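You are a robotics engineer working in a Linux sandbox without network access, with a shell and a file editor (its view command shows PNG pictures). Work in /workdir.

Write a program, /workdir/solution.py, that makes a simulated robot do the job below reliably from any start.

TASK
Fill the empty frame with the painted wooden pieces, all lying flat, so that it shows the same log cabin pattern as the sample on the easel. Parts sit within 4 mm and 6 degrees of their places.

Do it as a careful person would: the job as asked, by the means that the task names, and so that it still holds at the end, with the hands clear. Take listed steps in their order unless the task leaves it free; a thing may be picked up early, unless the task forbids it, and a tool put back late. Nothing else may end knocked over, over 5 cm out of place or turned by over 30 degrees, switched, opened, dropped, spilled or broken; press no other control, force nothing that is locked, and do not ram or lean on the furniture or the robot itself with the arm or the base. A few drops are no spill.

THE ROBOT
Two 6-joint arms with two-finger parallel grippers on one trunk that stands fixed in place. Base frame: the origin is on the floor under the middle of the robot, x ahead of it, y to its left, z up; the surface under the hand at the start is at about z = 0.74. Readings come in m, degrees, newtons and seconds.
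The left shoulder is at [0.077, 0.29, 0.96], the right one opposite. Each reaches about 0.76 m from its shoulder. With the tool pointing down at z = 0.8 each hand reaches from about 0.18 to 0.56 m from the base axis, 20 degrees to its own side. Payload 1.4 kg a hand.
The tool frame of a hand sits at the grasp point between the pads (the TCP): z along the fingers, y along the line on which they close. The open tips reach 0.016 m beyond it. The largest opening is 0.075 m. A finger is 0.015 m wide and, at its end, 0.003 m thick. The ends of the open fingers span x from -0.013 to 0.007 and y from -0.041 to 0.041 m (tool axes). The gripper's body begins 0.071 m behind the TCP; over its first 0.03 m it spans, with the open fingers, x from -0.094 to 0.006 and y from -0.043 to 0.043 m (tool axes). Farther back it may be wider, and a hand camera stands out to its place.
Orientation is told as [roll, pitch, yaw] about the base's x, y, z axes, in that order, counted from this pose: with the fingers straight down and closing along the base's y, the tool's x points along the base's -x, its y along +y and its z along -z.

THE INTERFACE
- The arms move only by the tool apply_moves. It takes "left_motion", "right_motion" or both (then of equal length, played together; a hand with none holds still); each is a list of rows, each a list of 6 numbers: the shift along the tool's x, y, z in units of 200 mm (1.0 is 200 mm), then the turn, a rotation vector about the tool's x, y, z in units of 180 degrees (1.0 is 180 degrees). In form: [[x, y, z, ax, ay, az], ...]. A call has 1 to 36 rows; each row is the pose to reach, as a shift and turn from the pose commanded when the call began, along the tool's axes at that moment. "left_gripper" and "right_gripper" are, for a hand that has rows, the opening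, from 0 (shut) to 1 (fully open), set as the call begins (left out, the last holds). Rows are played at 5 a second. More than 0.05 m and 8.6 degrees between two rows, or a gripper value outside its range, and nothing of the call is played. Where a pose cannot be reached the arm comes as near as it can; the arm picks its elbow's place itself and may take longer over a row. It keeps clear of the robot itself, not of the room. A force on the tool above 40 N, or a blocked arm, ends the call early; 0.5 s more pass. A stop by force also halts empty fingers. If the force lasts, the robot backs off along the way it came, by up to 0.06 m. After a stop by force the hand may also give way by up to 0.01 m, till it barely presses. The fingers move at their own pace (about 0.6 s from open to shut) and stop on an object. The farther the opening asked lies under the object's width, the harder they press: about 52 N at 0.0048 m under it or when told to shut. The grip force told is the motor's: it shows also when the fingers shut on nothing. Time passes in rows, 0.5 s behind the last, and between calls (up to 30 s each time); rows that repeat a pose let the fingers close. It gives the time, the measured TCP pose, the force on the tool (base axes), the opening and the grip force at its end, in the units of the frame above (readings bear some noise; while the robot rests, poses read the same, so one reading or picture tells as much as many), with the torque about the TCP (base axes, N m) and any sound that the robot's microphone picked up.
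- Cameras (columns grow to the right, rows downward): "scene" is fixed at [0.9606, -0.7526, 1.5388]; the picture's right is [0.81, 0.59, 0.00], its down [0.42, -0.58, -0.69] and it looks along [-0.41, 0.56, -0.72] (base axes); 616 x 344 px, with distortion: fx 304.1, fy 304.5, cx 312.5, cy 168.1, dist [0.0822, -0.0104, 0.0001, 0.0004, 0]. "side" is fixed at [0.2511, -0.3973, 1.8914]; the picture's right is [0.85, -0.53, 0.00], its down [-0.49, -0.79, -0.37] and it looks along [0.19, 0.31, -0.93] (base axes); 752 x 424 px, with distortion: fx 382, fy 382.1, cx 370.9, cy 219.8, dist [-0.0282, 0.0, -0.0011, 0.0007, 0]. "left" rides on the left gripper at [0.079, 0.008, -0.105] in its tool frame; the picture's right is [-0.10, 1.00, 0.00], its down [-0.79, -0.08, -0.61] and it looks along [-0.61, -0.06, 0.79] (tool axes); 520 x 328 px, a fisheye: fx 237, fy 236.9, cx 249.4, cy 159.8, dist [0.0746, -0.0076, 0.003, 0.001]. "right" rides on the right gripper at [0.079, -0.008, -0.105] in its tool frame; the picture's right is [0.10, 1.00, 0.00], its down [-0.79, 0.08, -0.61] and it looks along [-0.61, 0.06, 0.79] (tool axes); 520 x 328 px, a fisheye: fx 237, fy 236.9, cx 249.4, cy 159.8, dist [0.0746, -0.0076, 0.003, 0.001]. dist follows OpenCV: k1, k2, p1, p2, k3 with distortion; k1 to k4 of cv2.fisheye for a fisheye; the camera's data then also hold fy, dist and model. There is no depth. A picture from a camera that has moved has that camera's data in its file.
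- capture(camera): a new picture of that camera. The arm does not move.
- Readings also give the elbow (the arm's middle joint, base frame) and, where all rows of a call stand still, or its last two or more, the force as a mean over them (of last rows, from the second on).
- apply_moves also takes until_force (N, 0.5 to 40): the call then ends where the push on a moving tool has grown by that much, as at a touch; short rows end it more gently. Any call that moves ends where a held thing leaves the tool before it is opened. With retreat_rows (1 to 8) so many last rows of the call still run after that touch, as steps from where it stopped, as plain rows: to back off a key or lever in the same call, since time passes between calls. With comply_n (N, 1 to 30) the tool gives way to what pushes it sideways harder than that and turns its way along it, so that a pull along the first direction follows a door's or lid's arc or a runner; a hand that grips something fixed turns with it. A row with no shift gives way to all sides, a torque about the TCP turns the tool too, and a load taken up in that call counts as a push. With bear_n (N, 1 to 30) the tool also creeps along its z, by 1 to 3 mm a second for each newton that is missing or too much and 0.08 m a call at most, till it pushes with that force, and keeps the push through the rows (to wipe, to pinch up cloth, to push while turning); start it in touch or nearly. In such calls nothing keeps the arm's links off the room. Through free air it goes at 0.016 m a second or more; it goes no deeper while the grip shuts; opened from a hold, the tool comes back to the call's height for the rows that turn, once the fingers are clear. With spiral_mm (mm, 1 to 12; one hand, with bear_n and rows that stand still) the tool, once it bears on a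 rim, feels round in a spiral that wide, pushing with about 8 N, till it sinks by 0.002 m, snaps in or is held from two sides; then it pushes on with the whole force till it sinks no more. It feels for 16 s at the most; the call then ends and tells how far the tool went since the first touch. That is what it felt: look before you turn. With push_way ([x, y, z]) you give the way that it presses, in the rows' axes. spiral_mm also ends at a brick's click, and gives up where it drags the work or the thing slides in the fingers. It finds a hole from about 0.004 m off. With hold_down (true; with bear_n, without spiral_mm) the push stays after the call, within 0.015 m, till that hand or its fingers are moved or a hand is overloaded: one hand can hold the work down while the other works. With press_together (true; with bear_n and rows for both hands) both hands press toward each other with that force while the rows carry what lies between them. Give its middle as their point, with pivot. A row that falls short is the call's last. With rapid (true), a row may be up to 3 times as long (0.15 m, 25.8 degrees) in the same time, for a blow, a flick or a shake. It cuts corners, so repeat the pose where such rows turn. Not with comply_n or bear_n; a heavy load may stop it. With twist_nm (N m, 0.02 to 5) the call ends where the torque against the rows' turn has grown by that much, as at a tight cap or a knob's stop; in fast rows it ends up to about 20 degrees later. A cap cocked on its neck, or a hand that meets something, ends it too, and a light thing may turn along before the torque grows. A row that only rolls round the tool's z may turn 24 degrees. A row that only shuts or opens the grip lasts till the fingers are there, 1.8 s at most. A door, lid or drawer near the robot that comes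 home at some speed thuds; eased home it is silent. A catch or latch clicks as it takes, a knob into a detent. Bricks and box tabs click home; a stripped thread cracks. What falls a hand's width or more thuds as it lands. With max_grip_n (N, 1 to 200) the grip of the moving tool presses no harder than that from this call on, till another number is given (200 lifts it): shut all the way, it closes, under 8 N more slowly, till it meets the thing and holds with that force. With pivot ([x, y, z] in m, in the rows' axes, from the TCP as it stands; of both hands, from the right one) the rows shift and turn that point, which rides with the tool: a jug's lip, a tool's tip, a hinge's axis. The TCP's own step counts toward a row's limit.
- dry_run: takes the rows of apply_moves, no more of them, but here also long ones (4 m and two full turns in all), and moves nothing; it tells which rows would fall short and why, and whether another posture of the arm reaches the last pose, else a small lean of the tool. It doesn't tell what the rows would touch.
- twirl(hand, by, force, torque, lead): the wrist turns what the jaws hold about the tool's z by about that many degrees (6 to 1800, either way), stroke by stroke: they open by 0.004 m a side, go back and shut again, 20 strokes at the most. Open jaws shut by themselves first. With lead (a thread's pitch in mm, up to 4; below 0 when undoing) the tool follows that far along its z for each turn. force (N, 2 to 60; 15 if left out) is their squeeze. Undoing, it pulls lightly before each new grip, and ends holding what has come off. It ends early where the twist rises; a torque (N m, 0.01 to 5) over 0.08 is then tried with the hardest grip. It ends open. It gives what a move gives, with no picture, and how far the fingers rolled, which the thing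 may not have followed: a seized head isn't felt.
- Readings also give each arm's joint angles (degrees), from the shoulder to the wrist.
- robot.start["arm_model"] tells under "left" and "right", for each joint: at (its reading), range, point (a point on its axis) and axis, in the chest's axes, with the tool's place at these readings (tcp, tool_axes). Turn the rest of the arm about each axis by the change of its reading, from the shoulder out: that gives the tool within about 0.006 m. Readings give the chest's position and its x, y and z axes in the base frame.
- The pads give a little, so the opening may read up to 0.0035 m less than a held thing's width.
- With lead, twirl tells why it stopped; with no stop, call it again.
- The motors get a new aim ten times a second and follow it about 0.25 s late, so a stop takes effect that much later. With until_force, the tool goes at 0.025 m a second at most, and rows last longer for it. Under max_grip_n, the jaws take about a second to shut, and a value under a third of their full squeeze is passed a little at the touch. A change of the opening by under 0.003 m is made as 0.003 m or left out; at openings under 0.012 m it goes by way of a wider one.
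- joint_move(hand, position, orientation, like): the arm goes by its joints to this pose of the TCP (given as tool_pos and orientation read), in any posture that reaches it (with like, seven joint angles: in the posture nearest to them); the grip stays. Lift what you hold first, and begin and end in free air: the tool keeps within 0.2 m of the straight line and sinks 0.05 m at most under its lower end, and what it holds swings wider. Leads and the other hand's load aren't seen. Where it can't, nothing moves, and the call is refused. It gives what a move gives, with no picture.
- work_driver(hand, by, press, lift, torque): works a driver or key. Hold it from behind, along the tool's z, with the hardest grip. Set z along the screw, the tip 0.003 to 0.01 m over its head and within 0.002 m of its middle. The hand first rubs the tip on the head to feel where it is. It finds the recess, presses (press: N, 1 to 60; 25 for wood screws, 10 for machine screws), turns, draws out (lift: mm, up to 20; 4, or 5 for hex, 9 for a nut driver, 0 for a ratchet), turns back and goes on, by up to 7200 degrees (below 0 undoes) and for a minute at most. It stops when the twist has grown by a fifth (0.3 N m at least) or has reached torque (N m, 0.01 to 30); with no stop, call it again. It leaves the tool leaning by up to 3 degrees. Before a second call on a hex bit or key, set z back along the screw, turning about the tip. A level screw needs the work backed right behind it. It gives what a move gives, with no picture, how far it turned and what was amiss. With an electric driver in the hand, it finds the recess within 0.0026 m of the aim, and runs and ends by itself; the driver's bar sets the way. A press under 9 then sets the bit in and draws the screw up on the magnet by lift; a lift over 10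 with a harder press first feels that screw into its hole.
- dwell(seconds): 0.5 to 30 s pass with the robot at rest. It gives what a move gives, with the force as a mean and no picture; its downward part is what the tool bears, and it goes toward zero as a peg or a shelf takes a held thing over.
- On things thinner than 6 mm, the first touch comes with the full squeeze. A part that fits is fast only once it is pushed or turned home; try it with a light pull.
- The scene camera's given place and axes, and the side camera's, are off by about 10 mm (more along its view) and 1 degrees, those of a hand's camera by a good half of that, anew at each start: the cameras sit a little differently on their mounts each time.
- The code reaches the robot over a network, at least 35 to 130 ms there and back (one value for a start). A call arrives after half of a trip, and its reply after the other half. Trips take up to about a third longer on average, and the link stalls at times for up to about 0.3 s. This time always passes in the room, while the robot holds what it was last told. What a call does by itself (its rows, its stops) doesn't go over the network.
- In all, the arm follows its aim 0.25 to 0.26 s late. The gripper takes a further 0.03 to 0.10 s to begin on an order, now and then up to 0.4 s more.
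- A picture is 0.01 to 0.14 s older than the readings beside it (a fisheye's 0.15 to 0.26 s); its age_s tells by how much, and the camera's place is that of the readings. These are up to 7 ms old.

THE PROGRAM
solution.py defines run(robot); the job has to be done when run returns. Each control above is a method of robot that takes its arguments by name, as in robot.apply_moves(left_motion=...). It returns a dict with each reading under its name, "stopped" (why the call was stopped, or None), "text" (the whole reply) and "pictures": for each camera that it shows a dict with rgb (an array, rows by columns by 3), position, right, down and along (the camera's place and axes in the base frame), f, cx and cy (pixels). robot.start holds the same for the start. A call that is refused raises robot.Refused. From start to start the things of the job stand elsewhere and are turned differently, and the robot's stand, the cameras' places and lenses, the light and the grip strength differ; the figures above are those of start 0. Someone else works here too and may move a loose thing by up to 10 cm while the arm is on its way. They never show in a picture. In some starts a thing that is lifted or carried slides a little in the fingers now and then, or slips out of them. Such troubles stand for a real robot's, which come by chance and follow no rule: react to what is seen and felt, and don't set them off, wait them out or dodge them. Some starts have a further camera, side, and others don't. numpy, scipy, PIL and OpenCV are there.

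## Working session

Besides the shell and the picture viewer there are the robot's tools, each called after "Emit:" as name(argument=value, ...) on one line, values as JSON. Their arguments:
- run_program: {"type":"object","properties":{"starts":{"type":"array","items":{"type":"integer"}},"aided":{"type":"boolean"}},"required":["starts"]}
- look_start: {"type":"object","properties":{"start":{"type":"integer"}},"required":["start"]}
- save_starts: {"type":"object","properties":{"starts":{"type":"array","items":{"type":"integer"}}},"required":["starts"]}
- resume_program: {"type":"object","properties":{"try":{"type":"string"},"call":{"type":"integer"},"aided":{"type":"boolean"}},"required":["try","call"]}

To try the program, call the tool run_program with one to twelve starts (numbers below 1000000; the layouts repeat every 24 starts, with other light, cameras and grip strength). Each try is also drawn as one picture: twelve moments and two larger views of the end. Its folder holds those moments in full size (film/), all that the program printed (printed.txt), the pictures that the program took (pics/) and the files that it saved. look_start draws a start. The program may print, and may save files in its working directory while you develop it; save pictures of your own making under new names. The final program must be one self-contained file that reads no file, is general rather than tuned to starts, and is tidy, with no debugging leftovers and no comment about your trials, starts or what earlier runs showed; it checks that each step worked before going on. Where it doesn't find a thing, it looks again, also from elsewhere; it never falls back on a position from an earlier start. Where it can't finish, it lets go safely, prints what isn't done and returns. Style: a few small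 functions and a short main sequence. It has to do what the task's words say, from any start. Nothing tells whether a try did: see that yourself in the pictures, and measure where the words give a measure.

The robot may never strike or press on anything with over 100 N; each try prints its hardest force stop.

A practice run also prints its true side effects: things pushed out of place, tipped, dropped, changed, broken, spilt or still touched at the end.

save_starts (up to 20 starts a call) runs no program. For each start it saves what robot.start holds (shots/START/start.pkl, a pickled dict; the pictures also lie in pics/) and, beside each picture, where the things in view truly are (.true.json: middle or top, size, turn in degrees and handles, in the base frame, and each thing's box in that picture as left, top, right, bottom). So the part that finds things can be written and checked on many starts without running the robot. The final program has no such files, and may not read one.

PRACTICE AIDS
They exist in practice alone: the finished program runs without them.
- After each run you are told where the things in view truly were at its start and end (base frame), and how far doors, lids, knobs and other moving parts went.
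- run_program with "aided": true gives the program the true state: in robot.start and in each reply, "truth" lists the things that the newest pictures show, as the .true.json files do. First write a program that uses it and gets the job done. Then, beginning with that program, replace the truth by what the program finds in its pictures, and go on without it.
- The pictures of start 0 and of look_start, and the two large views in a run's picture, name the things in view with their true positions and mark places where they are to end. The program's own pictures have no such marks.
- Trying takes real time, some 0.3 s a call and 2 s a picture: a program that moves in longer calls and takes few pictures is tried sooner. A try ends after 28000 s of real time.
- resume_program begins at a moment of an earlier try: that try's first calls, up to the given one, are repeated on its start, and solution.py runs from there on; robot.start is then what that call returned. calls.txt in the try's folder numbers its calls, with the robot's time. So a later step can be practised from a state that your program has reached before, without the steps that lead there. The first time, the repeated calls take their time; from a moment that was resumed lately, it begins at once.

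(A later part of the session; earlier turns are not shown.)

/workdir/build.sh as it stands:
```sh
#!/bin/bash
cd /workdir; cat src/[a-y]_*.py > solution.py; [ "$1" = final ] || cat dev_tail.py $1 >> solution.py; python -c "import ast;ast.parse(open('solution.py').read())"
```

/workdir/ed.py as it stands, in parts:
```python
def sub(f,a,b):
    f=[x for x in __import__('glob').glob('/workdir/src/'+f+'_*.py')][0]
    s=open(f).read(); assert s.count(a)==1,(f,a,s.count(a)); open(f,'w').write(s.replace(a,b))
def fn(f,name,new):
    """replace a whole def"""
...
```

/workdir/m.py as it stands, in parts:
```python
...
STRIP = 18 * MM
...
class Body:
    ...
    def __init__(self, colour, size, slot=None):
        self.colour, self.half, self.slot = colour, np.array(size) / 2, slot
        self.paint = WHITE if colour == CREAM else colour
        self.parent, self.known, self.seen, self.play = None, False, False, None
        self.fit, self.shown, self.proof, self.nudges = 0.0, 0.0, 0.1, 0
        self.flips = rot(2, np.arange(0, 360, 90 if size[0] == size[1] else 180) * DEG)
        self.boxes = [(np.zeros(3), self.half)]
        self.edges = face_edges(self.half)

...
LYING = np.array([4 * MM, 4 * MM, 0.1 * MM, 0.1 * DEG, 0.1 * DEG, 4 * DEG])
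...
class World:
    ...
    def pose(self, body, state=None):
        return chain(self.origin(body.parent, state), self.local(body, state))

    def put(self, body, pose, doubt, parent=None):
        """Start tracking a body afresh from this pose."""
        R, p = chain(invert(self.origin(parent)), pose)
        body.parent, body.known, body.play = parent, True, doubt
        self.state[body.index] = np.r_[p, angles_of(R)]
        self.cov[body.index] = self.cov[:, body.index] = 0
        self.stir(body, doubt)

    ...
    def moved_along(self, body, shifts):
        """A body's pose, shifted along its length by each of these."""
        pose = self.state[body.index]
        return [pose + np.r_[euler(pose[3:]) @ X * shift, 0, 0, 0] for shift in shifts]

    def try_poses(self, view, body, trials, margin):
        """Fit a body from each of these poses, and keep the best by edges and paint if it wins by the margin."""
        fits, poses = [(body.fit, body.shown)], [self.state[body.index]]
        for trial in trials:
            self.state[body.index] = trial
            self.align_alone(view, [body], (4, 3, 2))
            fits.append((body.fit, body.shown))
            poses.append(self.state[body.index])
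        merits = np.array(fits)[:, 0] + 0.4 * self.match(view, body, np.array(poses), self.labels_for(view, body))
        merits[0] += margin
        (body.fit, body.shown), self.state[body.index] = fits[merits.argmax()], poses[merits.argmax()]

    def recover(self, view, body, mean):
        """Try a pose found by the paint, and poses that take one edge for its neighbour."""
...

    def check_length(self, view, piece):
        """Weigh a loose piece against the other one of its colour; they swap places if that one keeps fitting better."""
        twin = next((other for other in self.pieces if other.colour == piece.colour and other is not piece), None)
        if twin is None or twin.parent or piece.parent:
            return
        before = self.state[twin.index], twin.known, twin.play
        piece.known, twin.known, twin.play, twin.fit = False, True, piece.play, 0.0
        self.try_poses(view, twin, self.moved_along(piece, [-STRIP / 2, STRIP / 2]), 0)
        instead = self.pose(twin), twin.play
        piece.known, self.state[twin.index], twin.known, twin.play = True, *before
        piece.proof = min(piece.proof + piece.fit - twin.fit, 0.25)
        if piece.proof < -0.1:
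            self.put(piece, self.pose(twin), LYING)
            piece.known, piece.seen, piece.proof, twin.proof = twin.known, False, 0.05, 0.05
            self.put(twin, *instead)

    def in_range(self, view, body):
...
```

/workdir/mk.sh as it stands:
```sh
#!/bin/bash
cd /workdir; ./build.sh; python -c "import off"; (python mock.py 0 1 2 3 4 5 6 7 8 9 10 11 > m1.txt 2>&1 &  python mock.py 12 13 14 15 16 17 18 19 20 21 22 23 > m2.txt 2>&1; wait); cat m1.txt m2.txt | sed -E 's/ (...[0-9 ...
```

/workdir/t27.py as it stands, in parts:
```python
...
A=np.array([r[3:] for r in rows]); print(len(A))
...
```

```bash
cd /workdir && cat src/h_act.py; cat t27.py; cat dev_tail.py
```

```text
# ---------------------------------------------------------------- looking and moving about

def held_by(world, arm):
    return next((piece for piece in world.pieces if piece.parent is arm), None)


def snapshot(world, arm, pause=0.3):
    """A picture that is taken once the arm has stopped swaying."""
    for _ in range(3):
        time.sleep(pause + 2 * arm.stretch(arm.q))
        view = View(world.robot.capture(camera=arm.side)["pictures"][arm.side], arm)
        sway, arm.q = norm(forward(view.q)[1] - forward(arm.q)[1]), view.q
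        if sway < 2 * MM:
            break
    return view


def look(world, arm, piece=None):
    """Take in a picture, another if the frame is missed or jumps; a piece that does not show where it should is sought in all of it."""
    held, frame = held_by(world, arm), world.frame
    if held:
        world.stir(held, 0.3 * HELD)
    state, cov, q_seen = world.state.copy(), world.cov, arm.q_seen
    for pause in (0.3, 3):
        world.state[:], world.cov, arm.q_seen = state, cov.copy(), q_seen
        view = snapshot(world, arm, pause)
        world.absorb(view, piece or held)
        if (frame.seen or frame.shown < 25) and norm((world.state - state)[frame.index[:2]]) < 5 * MM:
            break
    if piece and piece.seen:
        world.check_length(view, piece)
    elif piece:
        if piece.shown > 4:
            world.lose(piece)
        if not piece.known:
            discover(world, view, piece)
    return view


def swing(world, arm, goal):
    """Go through free air to these joint angles, by a detour if something is in the way; an empty hand opens."""
    options, held = [], held_by(world, arm)
    opening = arm.opening if held else min(spread(world, arm.tool(q)) for q in (arm.q, goal))
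    for rise, pull in ((0, 0), (0.04, 0.03), (0.08, 0.1), (0.14, 0.18)):
        stops = [arm.q, goal]
        for q in (arm.q, goal) if rise else ():
            R, p = arm.tool(q)
            outward = (p - arm.base) * [1, 1, 0]
            stops.insert(-1, arm.joints(R, p + rise * Z - min(pull, norm(outward) - 0.25) * outward / norm(outward)))
        path = np.concatenate([np.linspace(first, second, 14) for first, second in zip(stops, stops[1:])])
        gaps = room(world, arm.tool(path), opening, held=held)
        options.append((min(gaps.min() - min(gaps[0], gaps[-1], 0.02), -3 * MM), -rise, stops))
    return arm.play([*max(options, key=lambda option: option[:2])[2][1:], goal], None if held else opening)


def park(world, arm):
    if not arm.parked:
        swing(world, arm, arm.station(*PARKED))
    arm.parked = True


def travel(world, arm, goal):
    """Bring one arm to these joint angles, with the other standing aside; tells whether it got there."""
    park(world, world.arms[arm is world.arms[0]])
    if arm.parked:
        arm.jump(arm.station(*PARKED))
    arm.parked = False
    return swing(world, arm, goal)


def hover(world, arm, pose):
    """Go above a pose, high enough for the camera to look down on what lies there."""
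    height = max(0.055, TABLE + 0.13 - chain(pose, arm.given_mount)[1][2])
    return travel(world, arm, arm.joints(*shifted(pose, height * Z)))


def come_clear(world, arm):
    arm.rise(0.03, spread(world, shifted(arm.tool(), 0.03 * Z)))


def inspect(world, spot, distance, piece=None):
    """Look at a spot from a new side; gives the picture, if there was a way to."""
    plan = plan_view(world, spot, distance)
    if plan and travel(world, plan[0], plan[0].joints(*plan[1])):
        return look(world, plan[0], piece)
    return None


def find(world, piece):
    """Seek a lost piece where it was last, then all over the table."""
    last = np.r_[world.pose(piece if piece.play is not None else world.frame)[1][:2], TABLE]
    spots = grid(np.arange(0.15, 0.8, 0.2), np.arange(-0.8, 0.9, 0.2), [TABLE])
    spots = sorted(spots[table_margin(world, spots) > 0], key=lambda spot: norm(spot - last))
    for spot, distance in [(last, 0.2), (last, 0.28), (last, 0.24)] + [(spot, 0.28) for spot in spots]:
        if not piece.known:
            inspect(world, spot, distance, piece)
    return piece.known


def find_frame_again(world):
    """Seek the frame round its last place until a picture bears it out."""
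    views = []
    for distance in (0.24, 0.32, 0.3, 0.34, 0.28, 0.32):
        view = inspect(world, world.pose(world.frame)[1], distance)
        if view and world.frame.seen and world.frame.fit > 0.68:
            return True
        if view:
            view.labels = world.labels_without(view, [])
            views.append(view)
        if len(views) > 1:
            find_frame(world, paint_map(views, TABLE + FRAME_HEIGHT), world.state[world.frame.index[5]])
    return False


def survey(robot):
    """Look over the table with both hands, from other sides again if the sample or the frame is not found."""
    for aside in (0, 12, -12):
        world, views = World(robot), []
        for arm in world.arms:
            arm.jump(arm.station(*PARKED))
        for arm in world.arms:
            for bearing, *station in STATIONS:
                arm.jump(arm.station(bearing + aside, *station))
                views.append(snapshot(world, arm))
            arm.jump(arm.station(*PARKED))
        if make_map(world, views):
            return world
    return None


# ---------------------------------------------------------------- handling the pieces

def holds(arm, piece):
    return abs(arm.opening - 2 * piece.half[1]) < 8 * MM


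def carrying(world, arm, piece):
    """Whether the piece is still in the fingers; if not, the hand comes clear and it counts as lost."""
    if piece.parent is arm and holds(arm, piece):
        return True
    world.lose(piece)
    come_clear(world, arm)
    return False


def approach(world, arm, piece, pose, opening):
    """Come down to a pose that is given in the piece's axes; tells whether the piece stayed and the hand got there."""
    planned = world.pose(piece)
    arrived = hover(world, arm, chain(planned, pose))
    for height in (0.018, 0.0):
        if arrived:
            world.stir(piece, 0.4 * piece.play)
            look(world, arm, piece)
            if norm(carried(world.pose(piece), SIGNS * piece.half) - carried(planned, SIGNS * piece.half)).max() > 0.012:
                arm.rise(0.005 if height else 0.04)
                return False
            goal = shifted(chain(world.pose(piece), pose), height * Z)
            arrived = piece.known and (arm.glide(goal, opening, free=True) if height else arm.reach(goal, opening))
    if not arrived:
        arm.fail(chain(planned, pose))
        arm.rise(0.04)
    return arrived


def pick(world, piece, arm, grip, opening):
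    """Pinch the piece and lift it; tells whether it is in the hand."""
    if not approach(world, arm, piece, grip, opening):
        return False
    arm.grip(0.0)
    if holds(arm, piece):
        R, p = chain(invert(world.origin(arm)), world.pose(piece))
        roll, pitch, yaw = angles_of(R)
        lean = [0, pitch] if abs(wrap(yaw, np.pi)) < 1 else [roll, 0]
        squared = euler(np.r_[lean, yaw - wrap(yaw, np.pi / 2)]), p * [1, 0, 1]
        world.put(piece, chain(world.origin(arm), squared), HELD, arm)
        if arm.rise(0.05):
            look(world, arm)
    else:
        arm.fail(arm.tool())
    return carrying(world, arm, piece)


def grip_on(world, piece):
    """The tool's pose in the axes of the piece that it holds."""
    return chain(invert(world.local(piece)), (DOWN, np.zeros(3)))


def review(world, arm, piece, expected, parent):
    """Come clear of a piece that was just moved, and see where it has got to."""
    world.put(piece, expected, LOOSE, parent)
    come_clear(world, arm)
    look(world, arm, piece)
    if not piece.seen:
        inspect(world, expected[1], 0.2, piece)
    if piece.parent is None:
        world.flatten(piece)


def let_go(world, arm, piece, landing, parent=None):
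    arm.grip(2 * piece.half[1] + 9 * MM)
    arm.rise(0.018)
    review(world, arm, piece, landing, parent)


def rest(world, arm, piece, spot):
    """Put the piece down on the table for another grasp."""
    hover(world, arm, chain(spot, grip_on(world, piece)))
    if carrying(world, arm, piece):
        look(world, arm)
        pose = chain(spot, grip_on(world, piece))
        arm.glide(shifted(pose, max(2 * MM, TABLE + 2 * MM - pose[1][2] - lowest(pose[0], 0.03)) * Z))
        let_go(world, arm, piece, spot)


def jostle(world):
    world.stir(world.frame, 0.5 * LYING * [1, 1, 0, 0, 0, 0.5])
    for piece in world.seated():
        world.stir(piece, 0.2 * LYING)


def sliding_height(world, piece, spot):
    """The least lift over a spot in the frame at which the fingers, and the piece short of the spot, clear what is there."""
    lifts = np.arange(2.5, 16.1, 0.5) * MM
    tools = chain(world.pose(world.frame), shifted(spot, lifts[:, None] * Z), grip_on(world, piece))
    fingers = [finger_points(2 * piece.half[1] + extra) for extra in (0, 9 * MM)]
    clear = world.clearance(carried(tools, np.concatenate(fingers)), boxes=world.boxes([piece])) > 1 * MM
    walled_in = (spot[1][:2] - slot_half(piece)).min() < 0.01 - FRAME_IN
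    return max(lifts[clear].min(initial=lifts[-1]), 11 * MM * walled_in)


def seat(world, arm, piece, flip, short):
    """Lower the piece beside its neighbours, slide it against them and let it drop the last bit."""
    turn, place = slot_pose(piece)
    turn, place, first = turn @ flip, place - short * X, not world.seated()

    def tool_for(gaps, lift, pitch=5 * DEG * first):
        return chain(world.pose(world.frame), (rot(1, pitch) @ turn, place - np.r_[gaps, -lift]), grip_on(world, piece))

    # The first piece dips its far end to feel the walls; one that nothing would stop stays a little short.
    slide = 9 * MM if first else sliding_height(world, piece, (turn, place))
    over_far_wall = place[0] + slot_half(piece)[0] > FRAME_IN - STRIP / 2 and slide > 5 * MM and not first
    apart = np.array([0 if short else 5, 5]) * MM
    against = np.array([0 if short else 4 if over_far_wall else -2.5, 2 if short > 0.03 else -2.5]) * MM
    arrived = hover(world, arm, tool_for(apart, 0.0))
    for lift, move in ((0.024, arm.glide), (slide, arm.reach)):
        if arrived and carrying(world, arm, piece):
            look(world, arm)
            arrived = world.frame.seen and move(tool_for(apart, lift))
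    if piece.parent is arm and carrying(world, arm, piece):
        if not arrived:
            if world.frame.seen:
                arm.fail(tool_for(apart, slide))
            arm.rise(0.04)
            return
        arm.glide(tool_for(against, slide), speed=0.015)
        if first:
            arm.glide(tool_for(against, 3 * MM, 0.0), speed=0.015)
        elif piece in world.in_order[-2:]:
            # The last two drop in beside the wall only if all that lies before them is packed tight.
            arm.glide(tool_for(against - 4 * MM * np.eye(2)[1 - piece.slot[1]], slide), speed=0.015)
        jostle(world)
        let_go(world, arm, piece, chain(world.pose(world.frame), (turn, place - np.r_[np.maximum(against, 0), 0])), world.frame)


def fetch(world, piece, plan):
    """Take the piece to its place, or to a spot from where that can be done."""
    arm, start = plan[0], world.pose(piece)
    if not pick(world, piece, *plan):
        return
    for _ in range(2):
        grip = grip_on(world, piece)
        cost, flip, short = (column[0] for column in placings(world, arm, piece, pick_of(grip, None)))
        depth = STRIP / 2 - grip[1][2] - lowest(grip[0], STRIP)
        sound = 4 * MM < depth < 12.5 * MM and abs(grip[0][2, 1]) < 0.1 and -grip[0][2, 2] > np.cos(34 * DEG)
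        if not (piece.seen and sound and cost + grip_cost(piece, grip) < laying_costs(world, piece).min() + 2.6):
            break
        seat(world, arm, piece, flip, short)
        if piece.parent is not arm:
            return
        if not world.frame.seen:
            find_frame_again(world)
    rest(world, arm, piece, plan_rest(world, arm, piece, grip_on(world, piece)) or start)


def push(world, piece, plan):
    """Push a piece with the shut fingers; the stroke is shorter if the piece turns out to be farther on."""
    arm, start, stroke, outcome = plan
    way, gaps = stroke / norm(stroke), gaps_of(world, piece)[0]
    if approach(world, arm, piece, start, 0.0):
        gained = (gaps - gaps_of(world, piece)[0]).mean(0) @ (way @ world.pose(world.frame)[0])
        before, gained = world.pose(piece), min(gained, norm(outcome[1])) * way
        expected = shifted(chain(before, outcome), -gained)
        arm.glide(shifted(chain(before, start), stroke - gained), speed=0.025)
        arm.glide(shifted(arm.tool(), 0.02 * Z - 8 * MM * way))
        if piece.parent:
            jostle(world)
        review(world, arm, piece, expected, piece.parent)
        if norm(world.pose(piece)[1] - before[1]) < 0.25 * norm(expected[1] - before[1]):
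            arm.fail(chain(before, start))


# ---------------------------------------------------------------- the job

def pushable(world, piece):
    """Whether a piece lies in the frame so that pushes can bring it home."""
    gaps, R = gaps_of(world, piece)
    return (piece.known and gaps[:, :2].min() > -6 * MM and gaps[:, 1].max() < 0.025 and gaps[:, 2].min() > -0.013
            and R[piece.slot[1], 0] > np.cos(25 * DEG) and abs(slot_pose(piece)[1][0] - gaps[:, 0].mean()) < FRAME_IN)


def examine(world, piece):
    """Look at a piece in the frame from other sides until it is clear whether it lies flat."""
    for round_ in range(3):
        inspect(world, world.pose(piece)[1], 0.19, piece)
        if piece.parent is None or round_ != 1 and world.flatten(piece):
            return
        if round_ == 0:
            world.state[piece.index[2:5]] = FLOOR + STRIP / 2, 0, 0
            world.put(piece, world.pose(piece), LOOSE, world.frame)


def in_place(world, piece, tolerance):
    gaps = gaps_of(world, piece)[0][:, :2]
    return piece.parent is world.frame and piece.play is LYING and -3 * MM < gaps.min() and gaps.max() < tolerance


def settle(world, piece):
    """Push a piece that is in the frame until it is seen to lie flat in its place; tells whether it does."""
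    while pushable(world, piece):
        if piece.parent is None:
            world.put(piece, world.pose(piece), LOOSE, world.frame)
        if gaps_of(world, piece)[0].max() < 0.012:
            examine(world, piece)
        else:
            world.flatten(piece)
        if piece.seen and in_place(world, piece, min(2.2 + 0.3 * piece.nudges, 3.6) * MM):
            return True
        piece.nudges += 1
        if piece.nudges % 8 == 0 or piece.nudges > 24:
            break
        if piece.parent and pushable(world, piece):
            plan = plan_nudge(world, piece, (2 + 0.5 * (piece.nudges % 8)) * MM)
            if not plan:
                break
            push(world, piece, plan)
    return False


def tidy(world, but):
    """Push back the pieces that have shifted in the frame; from the outside in, which packs those out of reach too."""
    for piece in world.in_order[::-1]:
        if piece is not but and piece.parent is world.frame and not in_place(world, piece, 4.5 * MM):
            settle(world, piece)


def lay(world, piece):
    """Work on one piece until it is seen to lie flat in its place; tells whether it does."""
    for arm in world.arms:
        arm.failures.clear()
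    for attempt in range(20):
        tidy(world, piece)
        if not find(world, piece):
            return False
        if settle(world, piece):
            return True
        if not piece.known:
            continue
        if plan := attempt % 5 < 4 and plan_pick(world, piece):
            fetch(world, piece, plan)
        elif abs(gaps_of(world, piece)[0]).max() < 0.02:
            world.put(piece, chain(world.pose(world.frame), slot_pose(piece)), LOOSE, world.frame)
        elif plan := plan_shove(world, piece):
            push(world, piece, plan)
        else:
            inspect(world, world.pose(piece)[1], 0.22, piece)
            if not piece.seen:
                world.lose(piece)
    return False


def audit(world):
    """Look over the filled frame afresh; gives the pieces that are not seen lying flat in their places."""
    sightings = dict.fromkeys(world.pieces, 0)
    for piece in world.seated():
        world.put(piece, world.pose(piece), 0.7 * LOOSE, world.frame)
        piece.nudges = 0
    for corner in np.array([[1, 1, 0], [-1, -1, 0], [1, -1, 0], [-1, 1, 0]]):
        if inspect(world, carried(world.pose(world.frame), 0.025 * corner), 0.2):
            sightings = {piece: count + piece.seen for piece, count in sightings.items()}
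    return [piece for piece in world.in_order
            if not (sightings[piece] and world.flatten(piece) and in_place(world, piece, 4 * MM))]


def run(robot):
    world = survey(robot)
    if world is None:
        print("Not done: the sample or the frame was not found.")
        return
    to_do = world.in_order
    for piece in to_do:
        find(world, piece)
    for _ in range(3):
        if to_do:
            all(lay(world, piece) for piece in to_do)
            to_do = audit(world)
    for arm in world.arms:
        park(world, arm)
    for piece in to_do:
        print("Not done: the", piece, "is not in its place.")
from dv import *
from t15 import focus_looks,named
rows=[]
for run in sorted(glob.glob('runs/031_*'))+['runs/026_start4','runs/026_start6','runs/026_start15','runs/026_start21']:
    run=run[5:]; w,M=world_of(run,None)
    for n,name,ctx in focus_looks(run):
        if run=='031_start69' and n in (10,11,14,15,25,26): continue
        d=pickle.load(open(f'runs/{run}/dbg/{n:03d}.pkl','rb')); restore(w,d['after']); p=named(w,name)
        t=[o for o in w.pieces if o.colour==p.colour and o is not p]
        if not t or p.parent or t[0].parent or not d['seen'][p.number] or not p.known: continue
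        t=t[0]; v=mkview(w,d['side'],d['q'],d['opening'],d['png'],d['lens']); w.focus=p
        w.align_alone(v,[p],(2,)); a=(d['fit'][p.number],p.shown,w.match(v,p,w.state[p.index][None],w.labels_for(v,p))[0])
        p.known=False; t.known=True; t.play=p.play; out=[]
        for tr in w.moved_along(p,[-STRIP/2,STRIP/2]):
            w.state[t.index]=tr; w.align_alone(v,[t],(4,3,2)); out.append((t.fit,t.shown,w.match(v,t,w.state[t.index][None],w.labels_for(v,t))[0]))
        b=max(out,key=lambda o:o[0]+.4*o[2]); rows.append((run,n,name,*a,*b))
A=np.array([r[3:] for r in rows]); print(len(A))
for lab,D in (('fit',A[:,0]-A[:,3]),('fit+.4m',A[:,0]-A[:,3]+.4*(A[:,2]-A[:,5])),('fit+m',A[:,0]-A[:,3]+A[:,2]-A[:,5]),('m',A[:,2]-A[:,5])):
    print(lab,np.percentile(D,[0,1,3,10,25,50]),(D<0).sum(),[(rows[i][0][4:],rows[i][1]) for i in np.argsort(D)[:4]])


# ---- development hooks
import pickle, os, traceback
np.set_printoptions(precision=1, suppress=True, linewidth=200)
os.makedirs("dbg", exist_ok=True)
_N = {"look": 0, "calls": 0}
_LOG = open("log.txt", "w", buffering=1)
def say(*a): print(f"[c{_N['calls']} l{_N['look']}]", *a, file=_LOG)
def _snap(w):
    name = lambda p: None if p is None else "frame" if p is w.frame else p.side
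    return dict(state=w.state.copy(), cov=w.cov.astype(np.float32), b=[(name(b.parent), b.known, getattr(b, "play", None)) for b in w.bodies],
                arms=[(a.q.copy(), a.q_seen.copy(), a.opening, a.balance, a.friction.copy(), a.sag.copy(), a.aim) for a in w.arms])
_absorb = World.absorb
def _absorb2(w, view, focus=None):
    if not getattr(w, "live", False): return _absorb(w, view)
    if _N["look"] > 380: raise RuntimeError("too many looks")
    _N["look"] += 1; before = _snap(w); t = time.process_time(); r = _absorb(w, view, focus)
    pickle.dump(dict(before=before, after=_snap(w), side=view.arm.side, q=view.q, opening=view.opening, png=cv2.imencode(".png", view.rgb)[1], lens=(view.focal, view.centre, view.lens),
                     seen=[b.seen for b in w.bodies], fit=[b.fit for b in w.bodies]), open(f"dbg/{_N['look']:03d}.pkl", "wb"))
    h = held_by(w, view.arm); f = w.state[w.frame.index]
    say("  look", view.arm.side[0], "%.2fs" % (time.process_time() - t), "frame", w.frame.seen * 1, "%.2f" % w.frame.fit, f[:2] / MM, "%.1f" % (f[5] / DEG),
        *(("held", h.seen * 1, "%.2f" % h.fit, w.state[h.index[:3]] / MM, w.state[h.index[3:]] / DEG) if h else ()))
    return r
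World.absorb = _absorb2
_check = World.check_length
def _check2(w, view, piece):
    _check(w, view, piece)
    if not piece.seen: say("note swap", piece)
World.check_length = _check2
_make_map = make_map
def make_map(w, views):
    ok = _make_map(w, views); w.live = True
    pickle.dump(dict(sample=w.sample, table=w.table.astype(np.float16), mounts=[a.given_mount for a in w.arms], snap=_snap(w),
                     views=[(v.arm.side, v.q, v.opening, cv2.imencode(".png", v.rgb)[1], (v.focal, v.centre, v.lens)) for v in views]), open("dbg/map.pkl", "wb"))
    say("map: missing", [str(p) for p in w.bodies[1:] if not p.known]); return ok
_glide = Arm.glide
def _glide2(a, pose, *k, **kw):
    p0 = a.tool()[1]; _N["target"] = a.joints(*pose), kw.get("free", False); r = _glide(a, pose, *k, **kw); R, p = a.tool(); _N["target"] = None
    say("    glide", (pose[1] - p0) / MM, "miss", (p - pose[1]) / MM, Rotation.from_matrix(R @ pose[0].T).as_rotvec() / DEG, "dq", np.round((a.q - a.joints(*pose)) / DEG, 2).tolist(), "" if r else "STOPPED")
    return r
Arm.glide = _glide2
_play = Arm.play; _G = open("glides.pkl", "wb")
def _play2(a, aims, *k):
    q0, a0 = a.q.copy(), a.aim.copy(); r = _play(a, aims, *k); t = _N.get("target")
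    pickle.dump((a.side, q0, a0, np.array(aims), a.q.copy(), t, a.opening, r), _G); _G.flush(); return r
Arm.play = _play2
def _trace(name):
    f = globals()[name]
    def g(w, *a, **k):
        if name == "find" and a[0].known: return True
        ps = [x for x in a if isinstance(x, Body)]; ar = [x.side for x in a if isinstance(x, Arm)]
        say(name, *ar, *map(str, ps), *(["tilt %.0f roll %.0f along %.0f" % (np.arcsin(a[2][0][0, 2]) / DEG, np.arcsin(a[2][0][1, 2]) / DEG, a[2][1][0] / MM)] if name == "pick" else ["short %.0f" % (a[3] / MM)] if name == "seat" else [a[1][0].side, "in" if a[0].parent else "out", "lean %.0f" % (np.arccos(-a[1][1][0][2, 2]) / DEG), w.pose(w.frame)[0].T @ a[1][2] / MM] if name == "push" else []))
        r = f(w, *a, **k)
        say(" ->", name, [str(x) for x in r] if name == "audit" else bool(r) if name == "inspect" else r, *(("gaps", (gaps_of(w, ps[0])[0] / MM).ravel(), "roll %.1f fit %.2f" % (w.state[ps[0].index[3]] / DEG, ps[0].fit)) if ps and ps[0].parent is w.frame else ()))
        return r
    globals()[name] = g
for _n in TRACE if "TRACE" in globals() else ("pick", "rest", "seat", "push", "lay", "find", "inspect", "examine", "audit", "find_frame_again"):
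    if _n in globals(): _trace(_n)
class _Counted:
    def __init__(s, r): s._r = r
    def __getattr__(s, n):
        f = getattr(s._r, n)
        if n in ("start", "Refused"): return f
        def g(**k):
            _N["calls"] += 1; r = f(**k); _N["t"] = r.get("time_s", _N.get("t"))
            if r.get("stopped"): say("STOP", r["stopped"])
            odd = {x: r[x] for x in r if not x.startswith(("left_", "right_", "chest", "time_s")) and x not in ("stopped", "text", "pictures", "taken") and "joints allow" not in x}
            if odd: say("    odd", odd)
            if n == "apply_moves" and any(x.endswith("gripper") and k[x] == 0 for x in k): say("    shut", [r[h + "_gripper_width"] for h in ("left", "right")])
            return r
        return g
_run = run
def run(robot):
    try: _run(_Counted(robot))
    except Exception: say(traceback.format_exc()); print(traceback.format_exc()[-600:])
    say("end t", _N.get("t"), "cpu %.0f" % time.process_time())
```

```bash
cd /workdir && export OMP_NUM_THREADS=1 OPENBLAS_NUM_THREADS=1 && cat >> t27.py <<'E'
import collections
for lab,D,init,cap,thr in (('fit',A[:,0]-A[:,3],.1,.25,-.1),('fit+m',A[:,0]-A[:,3]+A[:,2]-A[:,5],.2,.5,-.2),('fit+.5m',A[:,0]-A[:,3]+.5*(A[:,2]-A[:,5]),.15,.4,-.15)):
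    P=collections.defaultdict(lambda:init); low=[]
    for r,d in zip(rows,D):
        k=r[0],r[2]; P[k]=min(P[k]+d,cap); low.append((round(P[k],2),r[0],r[1],r[2]))
    print(lab,thr,sorted(low)[:6])
E
timeout 550 python t27.py
```

```text
348
fit [-0.27 -0.11 -0.07  0.    0.07  0.11] 27 [('start15', 9), ('start69', 23), ('start69', 9), ('start69', 12)]
fit+.4m [-0.33 -0.07 -0.03  0.02  0.12  0.2 ] 23 [('start15', 9), ('start4', 11), ('start72', 2), ('start57', 1)]
fit+m [-0.42 -0.15 -0.09  0.05  0.23  0.34] 22 [('start15', 9), ('start63', 49), ('start72', 2), ('start57', 1)]
m [-0.34 -0.21 -0.08  0.04  0.16  0.26] 31 [('start63', 49), ('start63', 52), ('start61', 44), ('start72', 2)]
fit -0.1 [(np.float64(-0.56), '031_start69', 23, 'cream144'), (np.float64(-0.48), '031_start69', 27, 'cream144'), (np.float64(-0.46), '031_start69', 28, 'cream144'), (np.float64(-0.4), '031_start69', 20, 'cream144'), (np.float64(-0.31), '031_start69', 13, 'cream144'), (np.float64(-0.31), '031_start69', 16, 'cream144')]
fit+m -0.2 [(np.float64(-0.14), '031_start72', 5, 'teal180'), (np.float64(-0.14), '031_start72', 6, 'teal180'), (np.float64(-0.12), '031_start72', 2, 'teal180'), (np.float64(-0.05), '031_start57', 5, 'teal180'), (np.float64(-0.05), '031_start63', 49, 'green72'), (np.float64(-0.04), '031_start63', 50, 'green72')]
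fit+.5m -0.15 [(np.float64(-0.05), '026_start15', 9, 'cream144'), (np.float64(-0.01), '031_start72', 6, 'teal180'), (np.float64(0.01), '031_start72', 5, 'teal180'), (np.float64(0.03), '031_start50', 29, 'purple144'), (np.float64(0.03), '031_start57', 5, 'teal180'), (np.float64(0.04), '031_start72', 2, 'teal180')]
```

```bash
cd /workdir && export OMP_NUM_THREADS=1 OPENBLAS_NUM_THREADS=1 && cat ed.py && python - <<'E'
from ed import *
sub('e','''        """Fit a body from each of these poses, and keep the best by edges and paint if it wins by the margin."""''','''        """Fit a body from each of these poses; keeps the best by edges and paint if it wins by the margin, and gives its merit."""''')
sub('e','''        (body.fit, body.shown), self.state[body.index] = fits[merits.argmax()], poses[merits.argmax()]
''','''        (body.fit, body.shown), self.state[body.index] = fits[merits.argmax()], poses[merits.argmax()]
        return merits.max()
''')
fn('e','check_length','''    def check_length(self, view, piece):
        """Weigh a loose piece against the other one of its colour; they swap places if that one keeps fitting better."""
        twin = next((other for other in self.pieces if other.colour == piece.colour and other is not piece), None)
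        if twin is None or twin.parent or piece.parent:
            return
        own, before = self.try_poses(view, piece, [], 0), (self.state[twin.index], twin.known, twin.play)
        piece.known, twin.known, twin.play, twin.fit = False, True, piece.play, 0.0
        rival = self.try_poses(view, twin, self.moved_along(piece, [-STRIP / 2, STRIP / 2]), 0)
        instead = self.pose(twin), twin.play
        piece.known, self.state[twin.index], twin.known, twin.play = True, *before
        piece.proof = min(piece.proof + own - rival, 0.4)
        if piece.proof < -0.15:
            self.put(piece, self.pose(twin), LYING)
            piece.known, piece.seen, piece.proof, twin.proof = twin.known, False, 0.08, 0.08
            self.put(twin, *instead)
''')
sub('b','self.fit, self.shown, self.proof, self.nudges = 0.0, 0.0, 0.1, 0','self.fit, self.shown, self.proof, self.nudges = 0.0, 0.0, 0.15, 0')
E
diff -r src src_bak_r030
```

```text
def sub(f,a,b):
    f=[x for x in __import__('glob').glob('/workdir/src/'+f+'_*.py')][0]
    s=open(f).read(); assert s.count(a)==1,(f,a,s.count(a)); open(f,'w').write(s.replace(a,b))
def fn(f,name,new):
    """replace a whole def"""
    import re
    f=[x for x in __import__('glob').glob('/workdir/src/'+f+'_*.py')][0]
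    L=open(f).read().split('\n'); i=[k for k,l in enumerate(L) if re.match(r'\s*def '+name+r'\(',l)]; assert len(i)==1,(name,i); i=i[0]
    ind=len(L[i])-len(L[i].lstrip()); j=i+1
    while j<len(L) and (not L[j].strip() or len(L[j])-len(L[j].lstrip())>ind): j+=1
    while not L[j-1].strip(): j-=1
    if not new:
        while j<len(L) and not L[j].strip(): j+=1
    open(f,'w').write('\n'.join(L[:i]+(new.strip('\n').split('\n') if new else [])+L[j:]))
diff -r src/b_things.py src_bak_r030/b_things.py
33c33
<         self.fit, self.shown, self.proof, self.nudges = 0.0, 0.0, 0.15, 0
---
>         self.fit, self.shown, self.proof, self.nudges = 0.0, 0.0, 0.1, 0
diff -r src/e_world.py src_bak_r030/e_world.py
231c231
<         """Fit a body from each of these poses; keeps the best by edges and paint if it wins by the margin, and gives its merit."""
---
>         """Fit a body from each of these poses, and keep the best by edges and paint if it wins by the margin."""
241d240
<         return merits.max()
259c258
<         own, before = self.try_poses(view, piece, [], 0), (self.state[twin.index], twin.known, twin.play)
---
>         before = self.state[twin.index], twin.known, twin.play
261c260
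<         rival = self.try_poses(view, twin, self.moved_along(piece, [-STRIP / 2, STRIP / 2]), 0)
---
>         self.try_poses(view, twin, self.moved_along(piece, [-STRIP / 2, STRIP / 2]), 0)
264,265c263,264
<         piece.proof = min(piece.proof + own - rival, 0.4)
<         if piece.proof < -0.15:
---
>         piece.proof = min(piece.proof + piece.fit - twin.fit, 0.25)
>         if piece.proof < -0.1:
267c266
<             piece.known, piece.seen, piece.proof, twin.proof = twin.known, False, 0.08, 0.08
---
>             piece.known, piece.seen, piece.proof, twin.proof = twin.known, False, 0.05, 0.05
```

```bash
cd /workdir && export OMP_NUM_THREADS=1 OPENBLAS_NUM_THREADS=1 && python - <<'E'
from ed import *
sub('e','False, True, piece.play, 0.0\n','False, True, piece.play, -1.0\n')
E
timeout 570 ./mk.sh
```

```text
0 t981 cpu11 cre144:~-40/0RS pin108:~40/17RS tea162:~-50/0RS
1 t1147 cpu21 tea180:~0/-22RS cre144:RS110nnn pin108:S90nnn yel72:S70nn whi36:S50nn tea162:~0/-12S
2 t1064 cpu16 cre144:S50nn pur144:~-20/11RS pin108:S30n red36:~0/50R<4>S gre54:~0/12RS
3 t853 cpu9 red36:~-0/-40RS tea162:~-20/-11S
4 t906 cpu11 red36:~0/30S
5 t939 cpu10 pin108:~-50/8RS gre72:~-50/0RS red36:~0/30S whi54:~10/-12RS cre162:~-40/0RSn
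6 t1299 cpu17 cre144:(52)d~40/9RS70nn pur144:~-50/0RS pin108:~-40/0RS40n yel72:RS20n yel90:(44)d~-20/-11RS
7 t1143 cpu12 cre144:S50nn pin108:RS30n whi36:~50/0RS blu90:(60)d~-30/19S
8 t1165 cpu19 cre144:S100nnn pin108:S90nnn blu108:~50/0RS yel72:S40n whi36:RS20n pur126:~40/17RS
9 t1237 cpu17 tea180:~-40/-17RS cre144:S100nnn pin108:~0/-12RS60nn blu108:(52)d~40/9RS yel72:~10/-12S70nn whi36:~10/12RS30n
10 t842 cpu7 pin108:~30/19<2>S
11 t1190 cpu21 cre144:S90nnn pin108:RS60nn yel72:S50nn whi36:RS30n red36:~-0/-40RS whi54:(44)dS cre162:~-40/0RSn
12 t1051 cpu15 cre144:S50nn pin108:S40n blu108:~40/0RS gre72:~10/-12RS red36:~-0/-20S yel90:~0/-12RS
13 t986 cpu14 cre144:S50nn pur126:(44)d~-40/0RS
14 t1205 cpu17 cre144:RS70nn pur144:~-10/-12RS pin108:S60nn yel72:RS40n whi36:S20n yel90:~-20/-11RS
15 t912 cpu12 cre144:~50/-8RS gre72:(60)d~-50/0RS red36:~-0/-30S whi54:~-40/0RS gre54:(44)dS blu90:~-50/14RS
16 t1195 cpu17 cre144:S80nn pin108:~40/9RS60nn yel72:S40n gre72:~-10/-12RS whi36:~-50/0RS20n pur126:~-40/0RS
17 t1011 cpu9 cre144:S40n pin126:~20/11RS tea162:~0/-12S
18 t1005 cpu11 blu108:~-10/-12RS whi36:(52)d~-50/-8RS red36:~0/40RS whi54:~0/-22S
19 t955 cpu9 cre144:~-50/-8RS30n gre72:~-50/0RS
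20 t1324 cpu20 cre144:S130nnnn pin108:S110nnn yel72:RS90nnn whi36:~-50/0RS80nn
21 t844 cpu8 blu108:~0/12S red36:~-0/-20S tea162:~-20/-11S
22 t1003 cpu9 blu90:~-20/-21S pin126:~-0/-22RS
23 t1103 cpu10 tea180:<-10>RS red36:~-0/-50RS whi54:~50/0RS tea162:~-40/0RS
```

```bash
cd /workdir && ./build.sh && cp -r src src_bak_r032 && tail -3 solution.py | cut -c1-100
```

```text
    try: _run(_Counted(robot))
    except Exception: say(traceback.format_exc()); print(traceback.format_exc()[-600:])
    say("end t", _N.get("t"), "cpu %.0f" % time.process_time())
```

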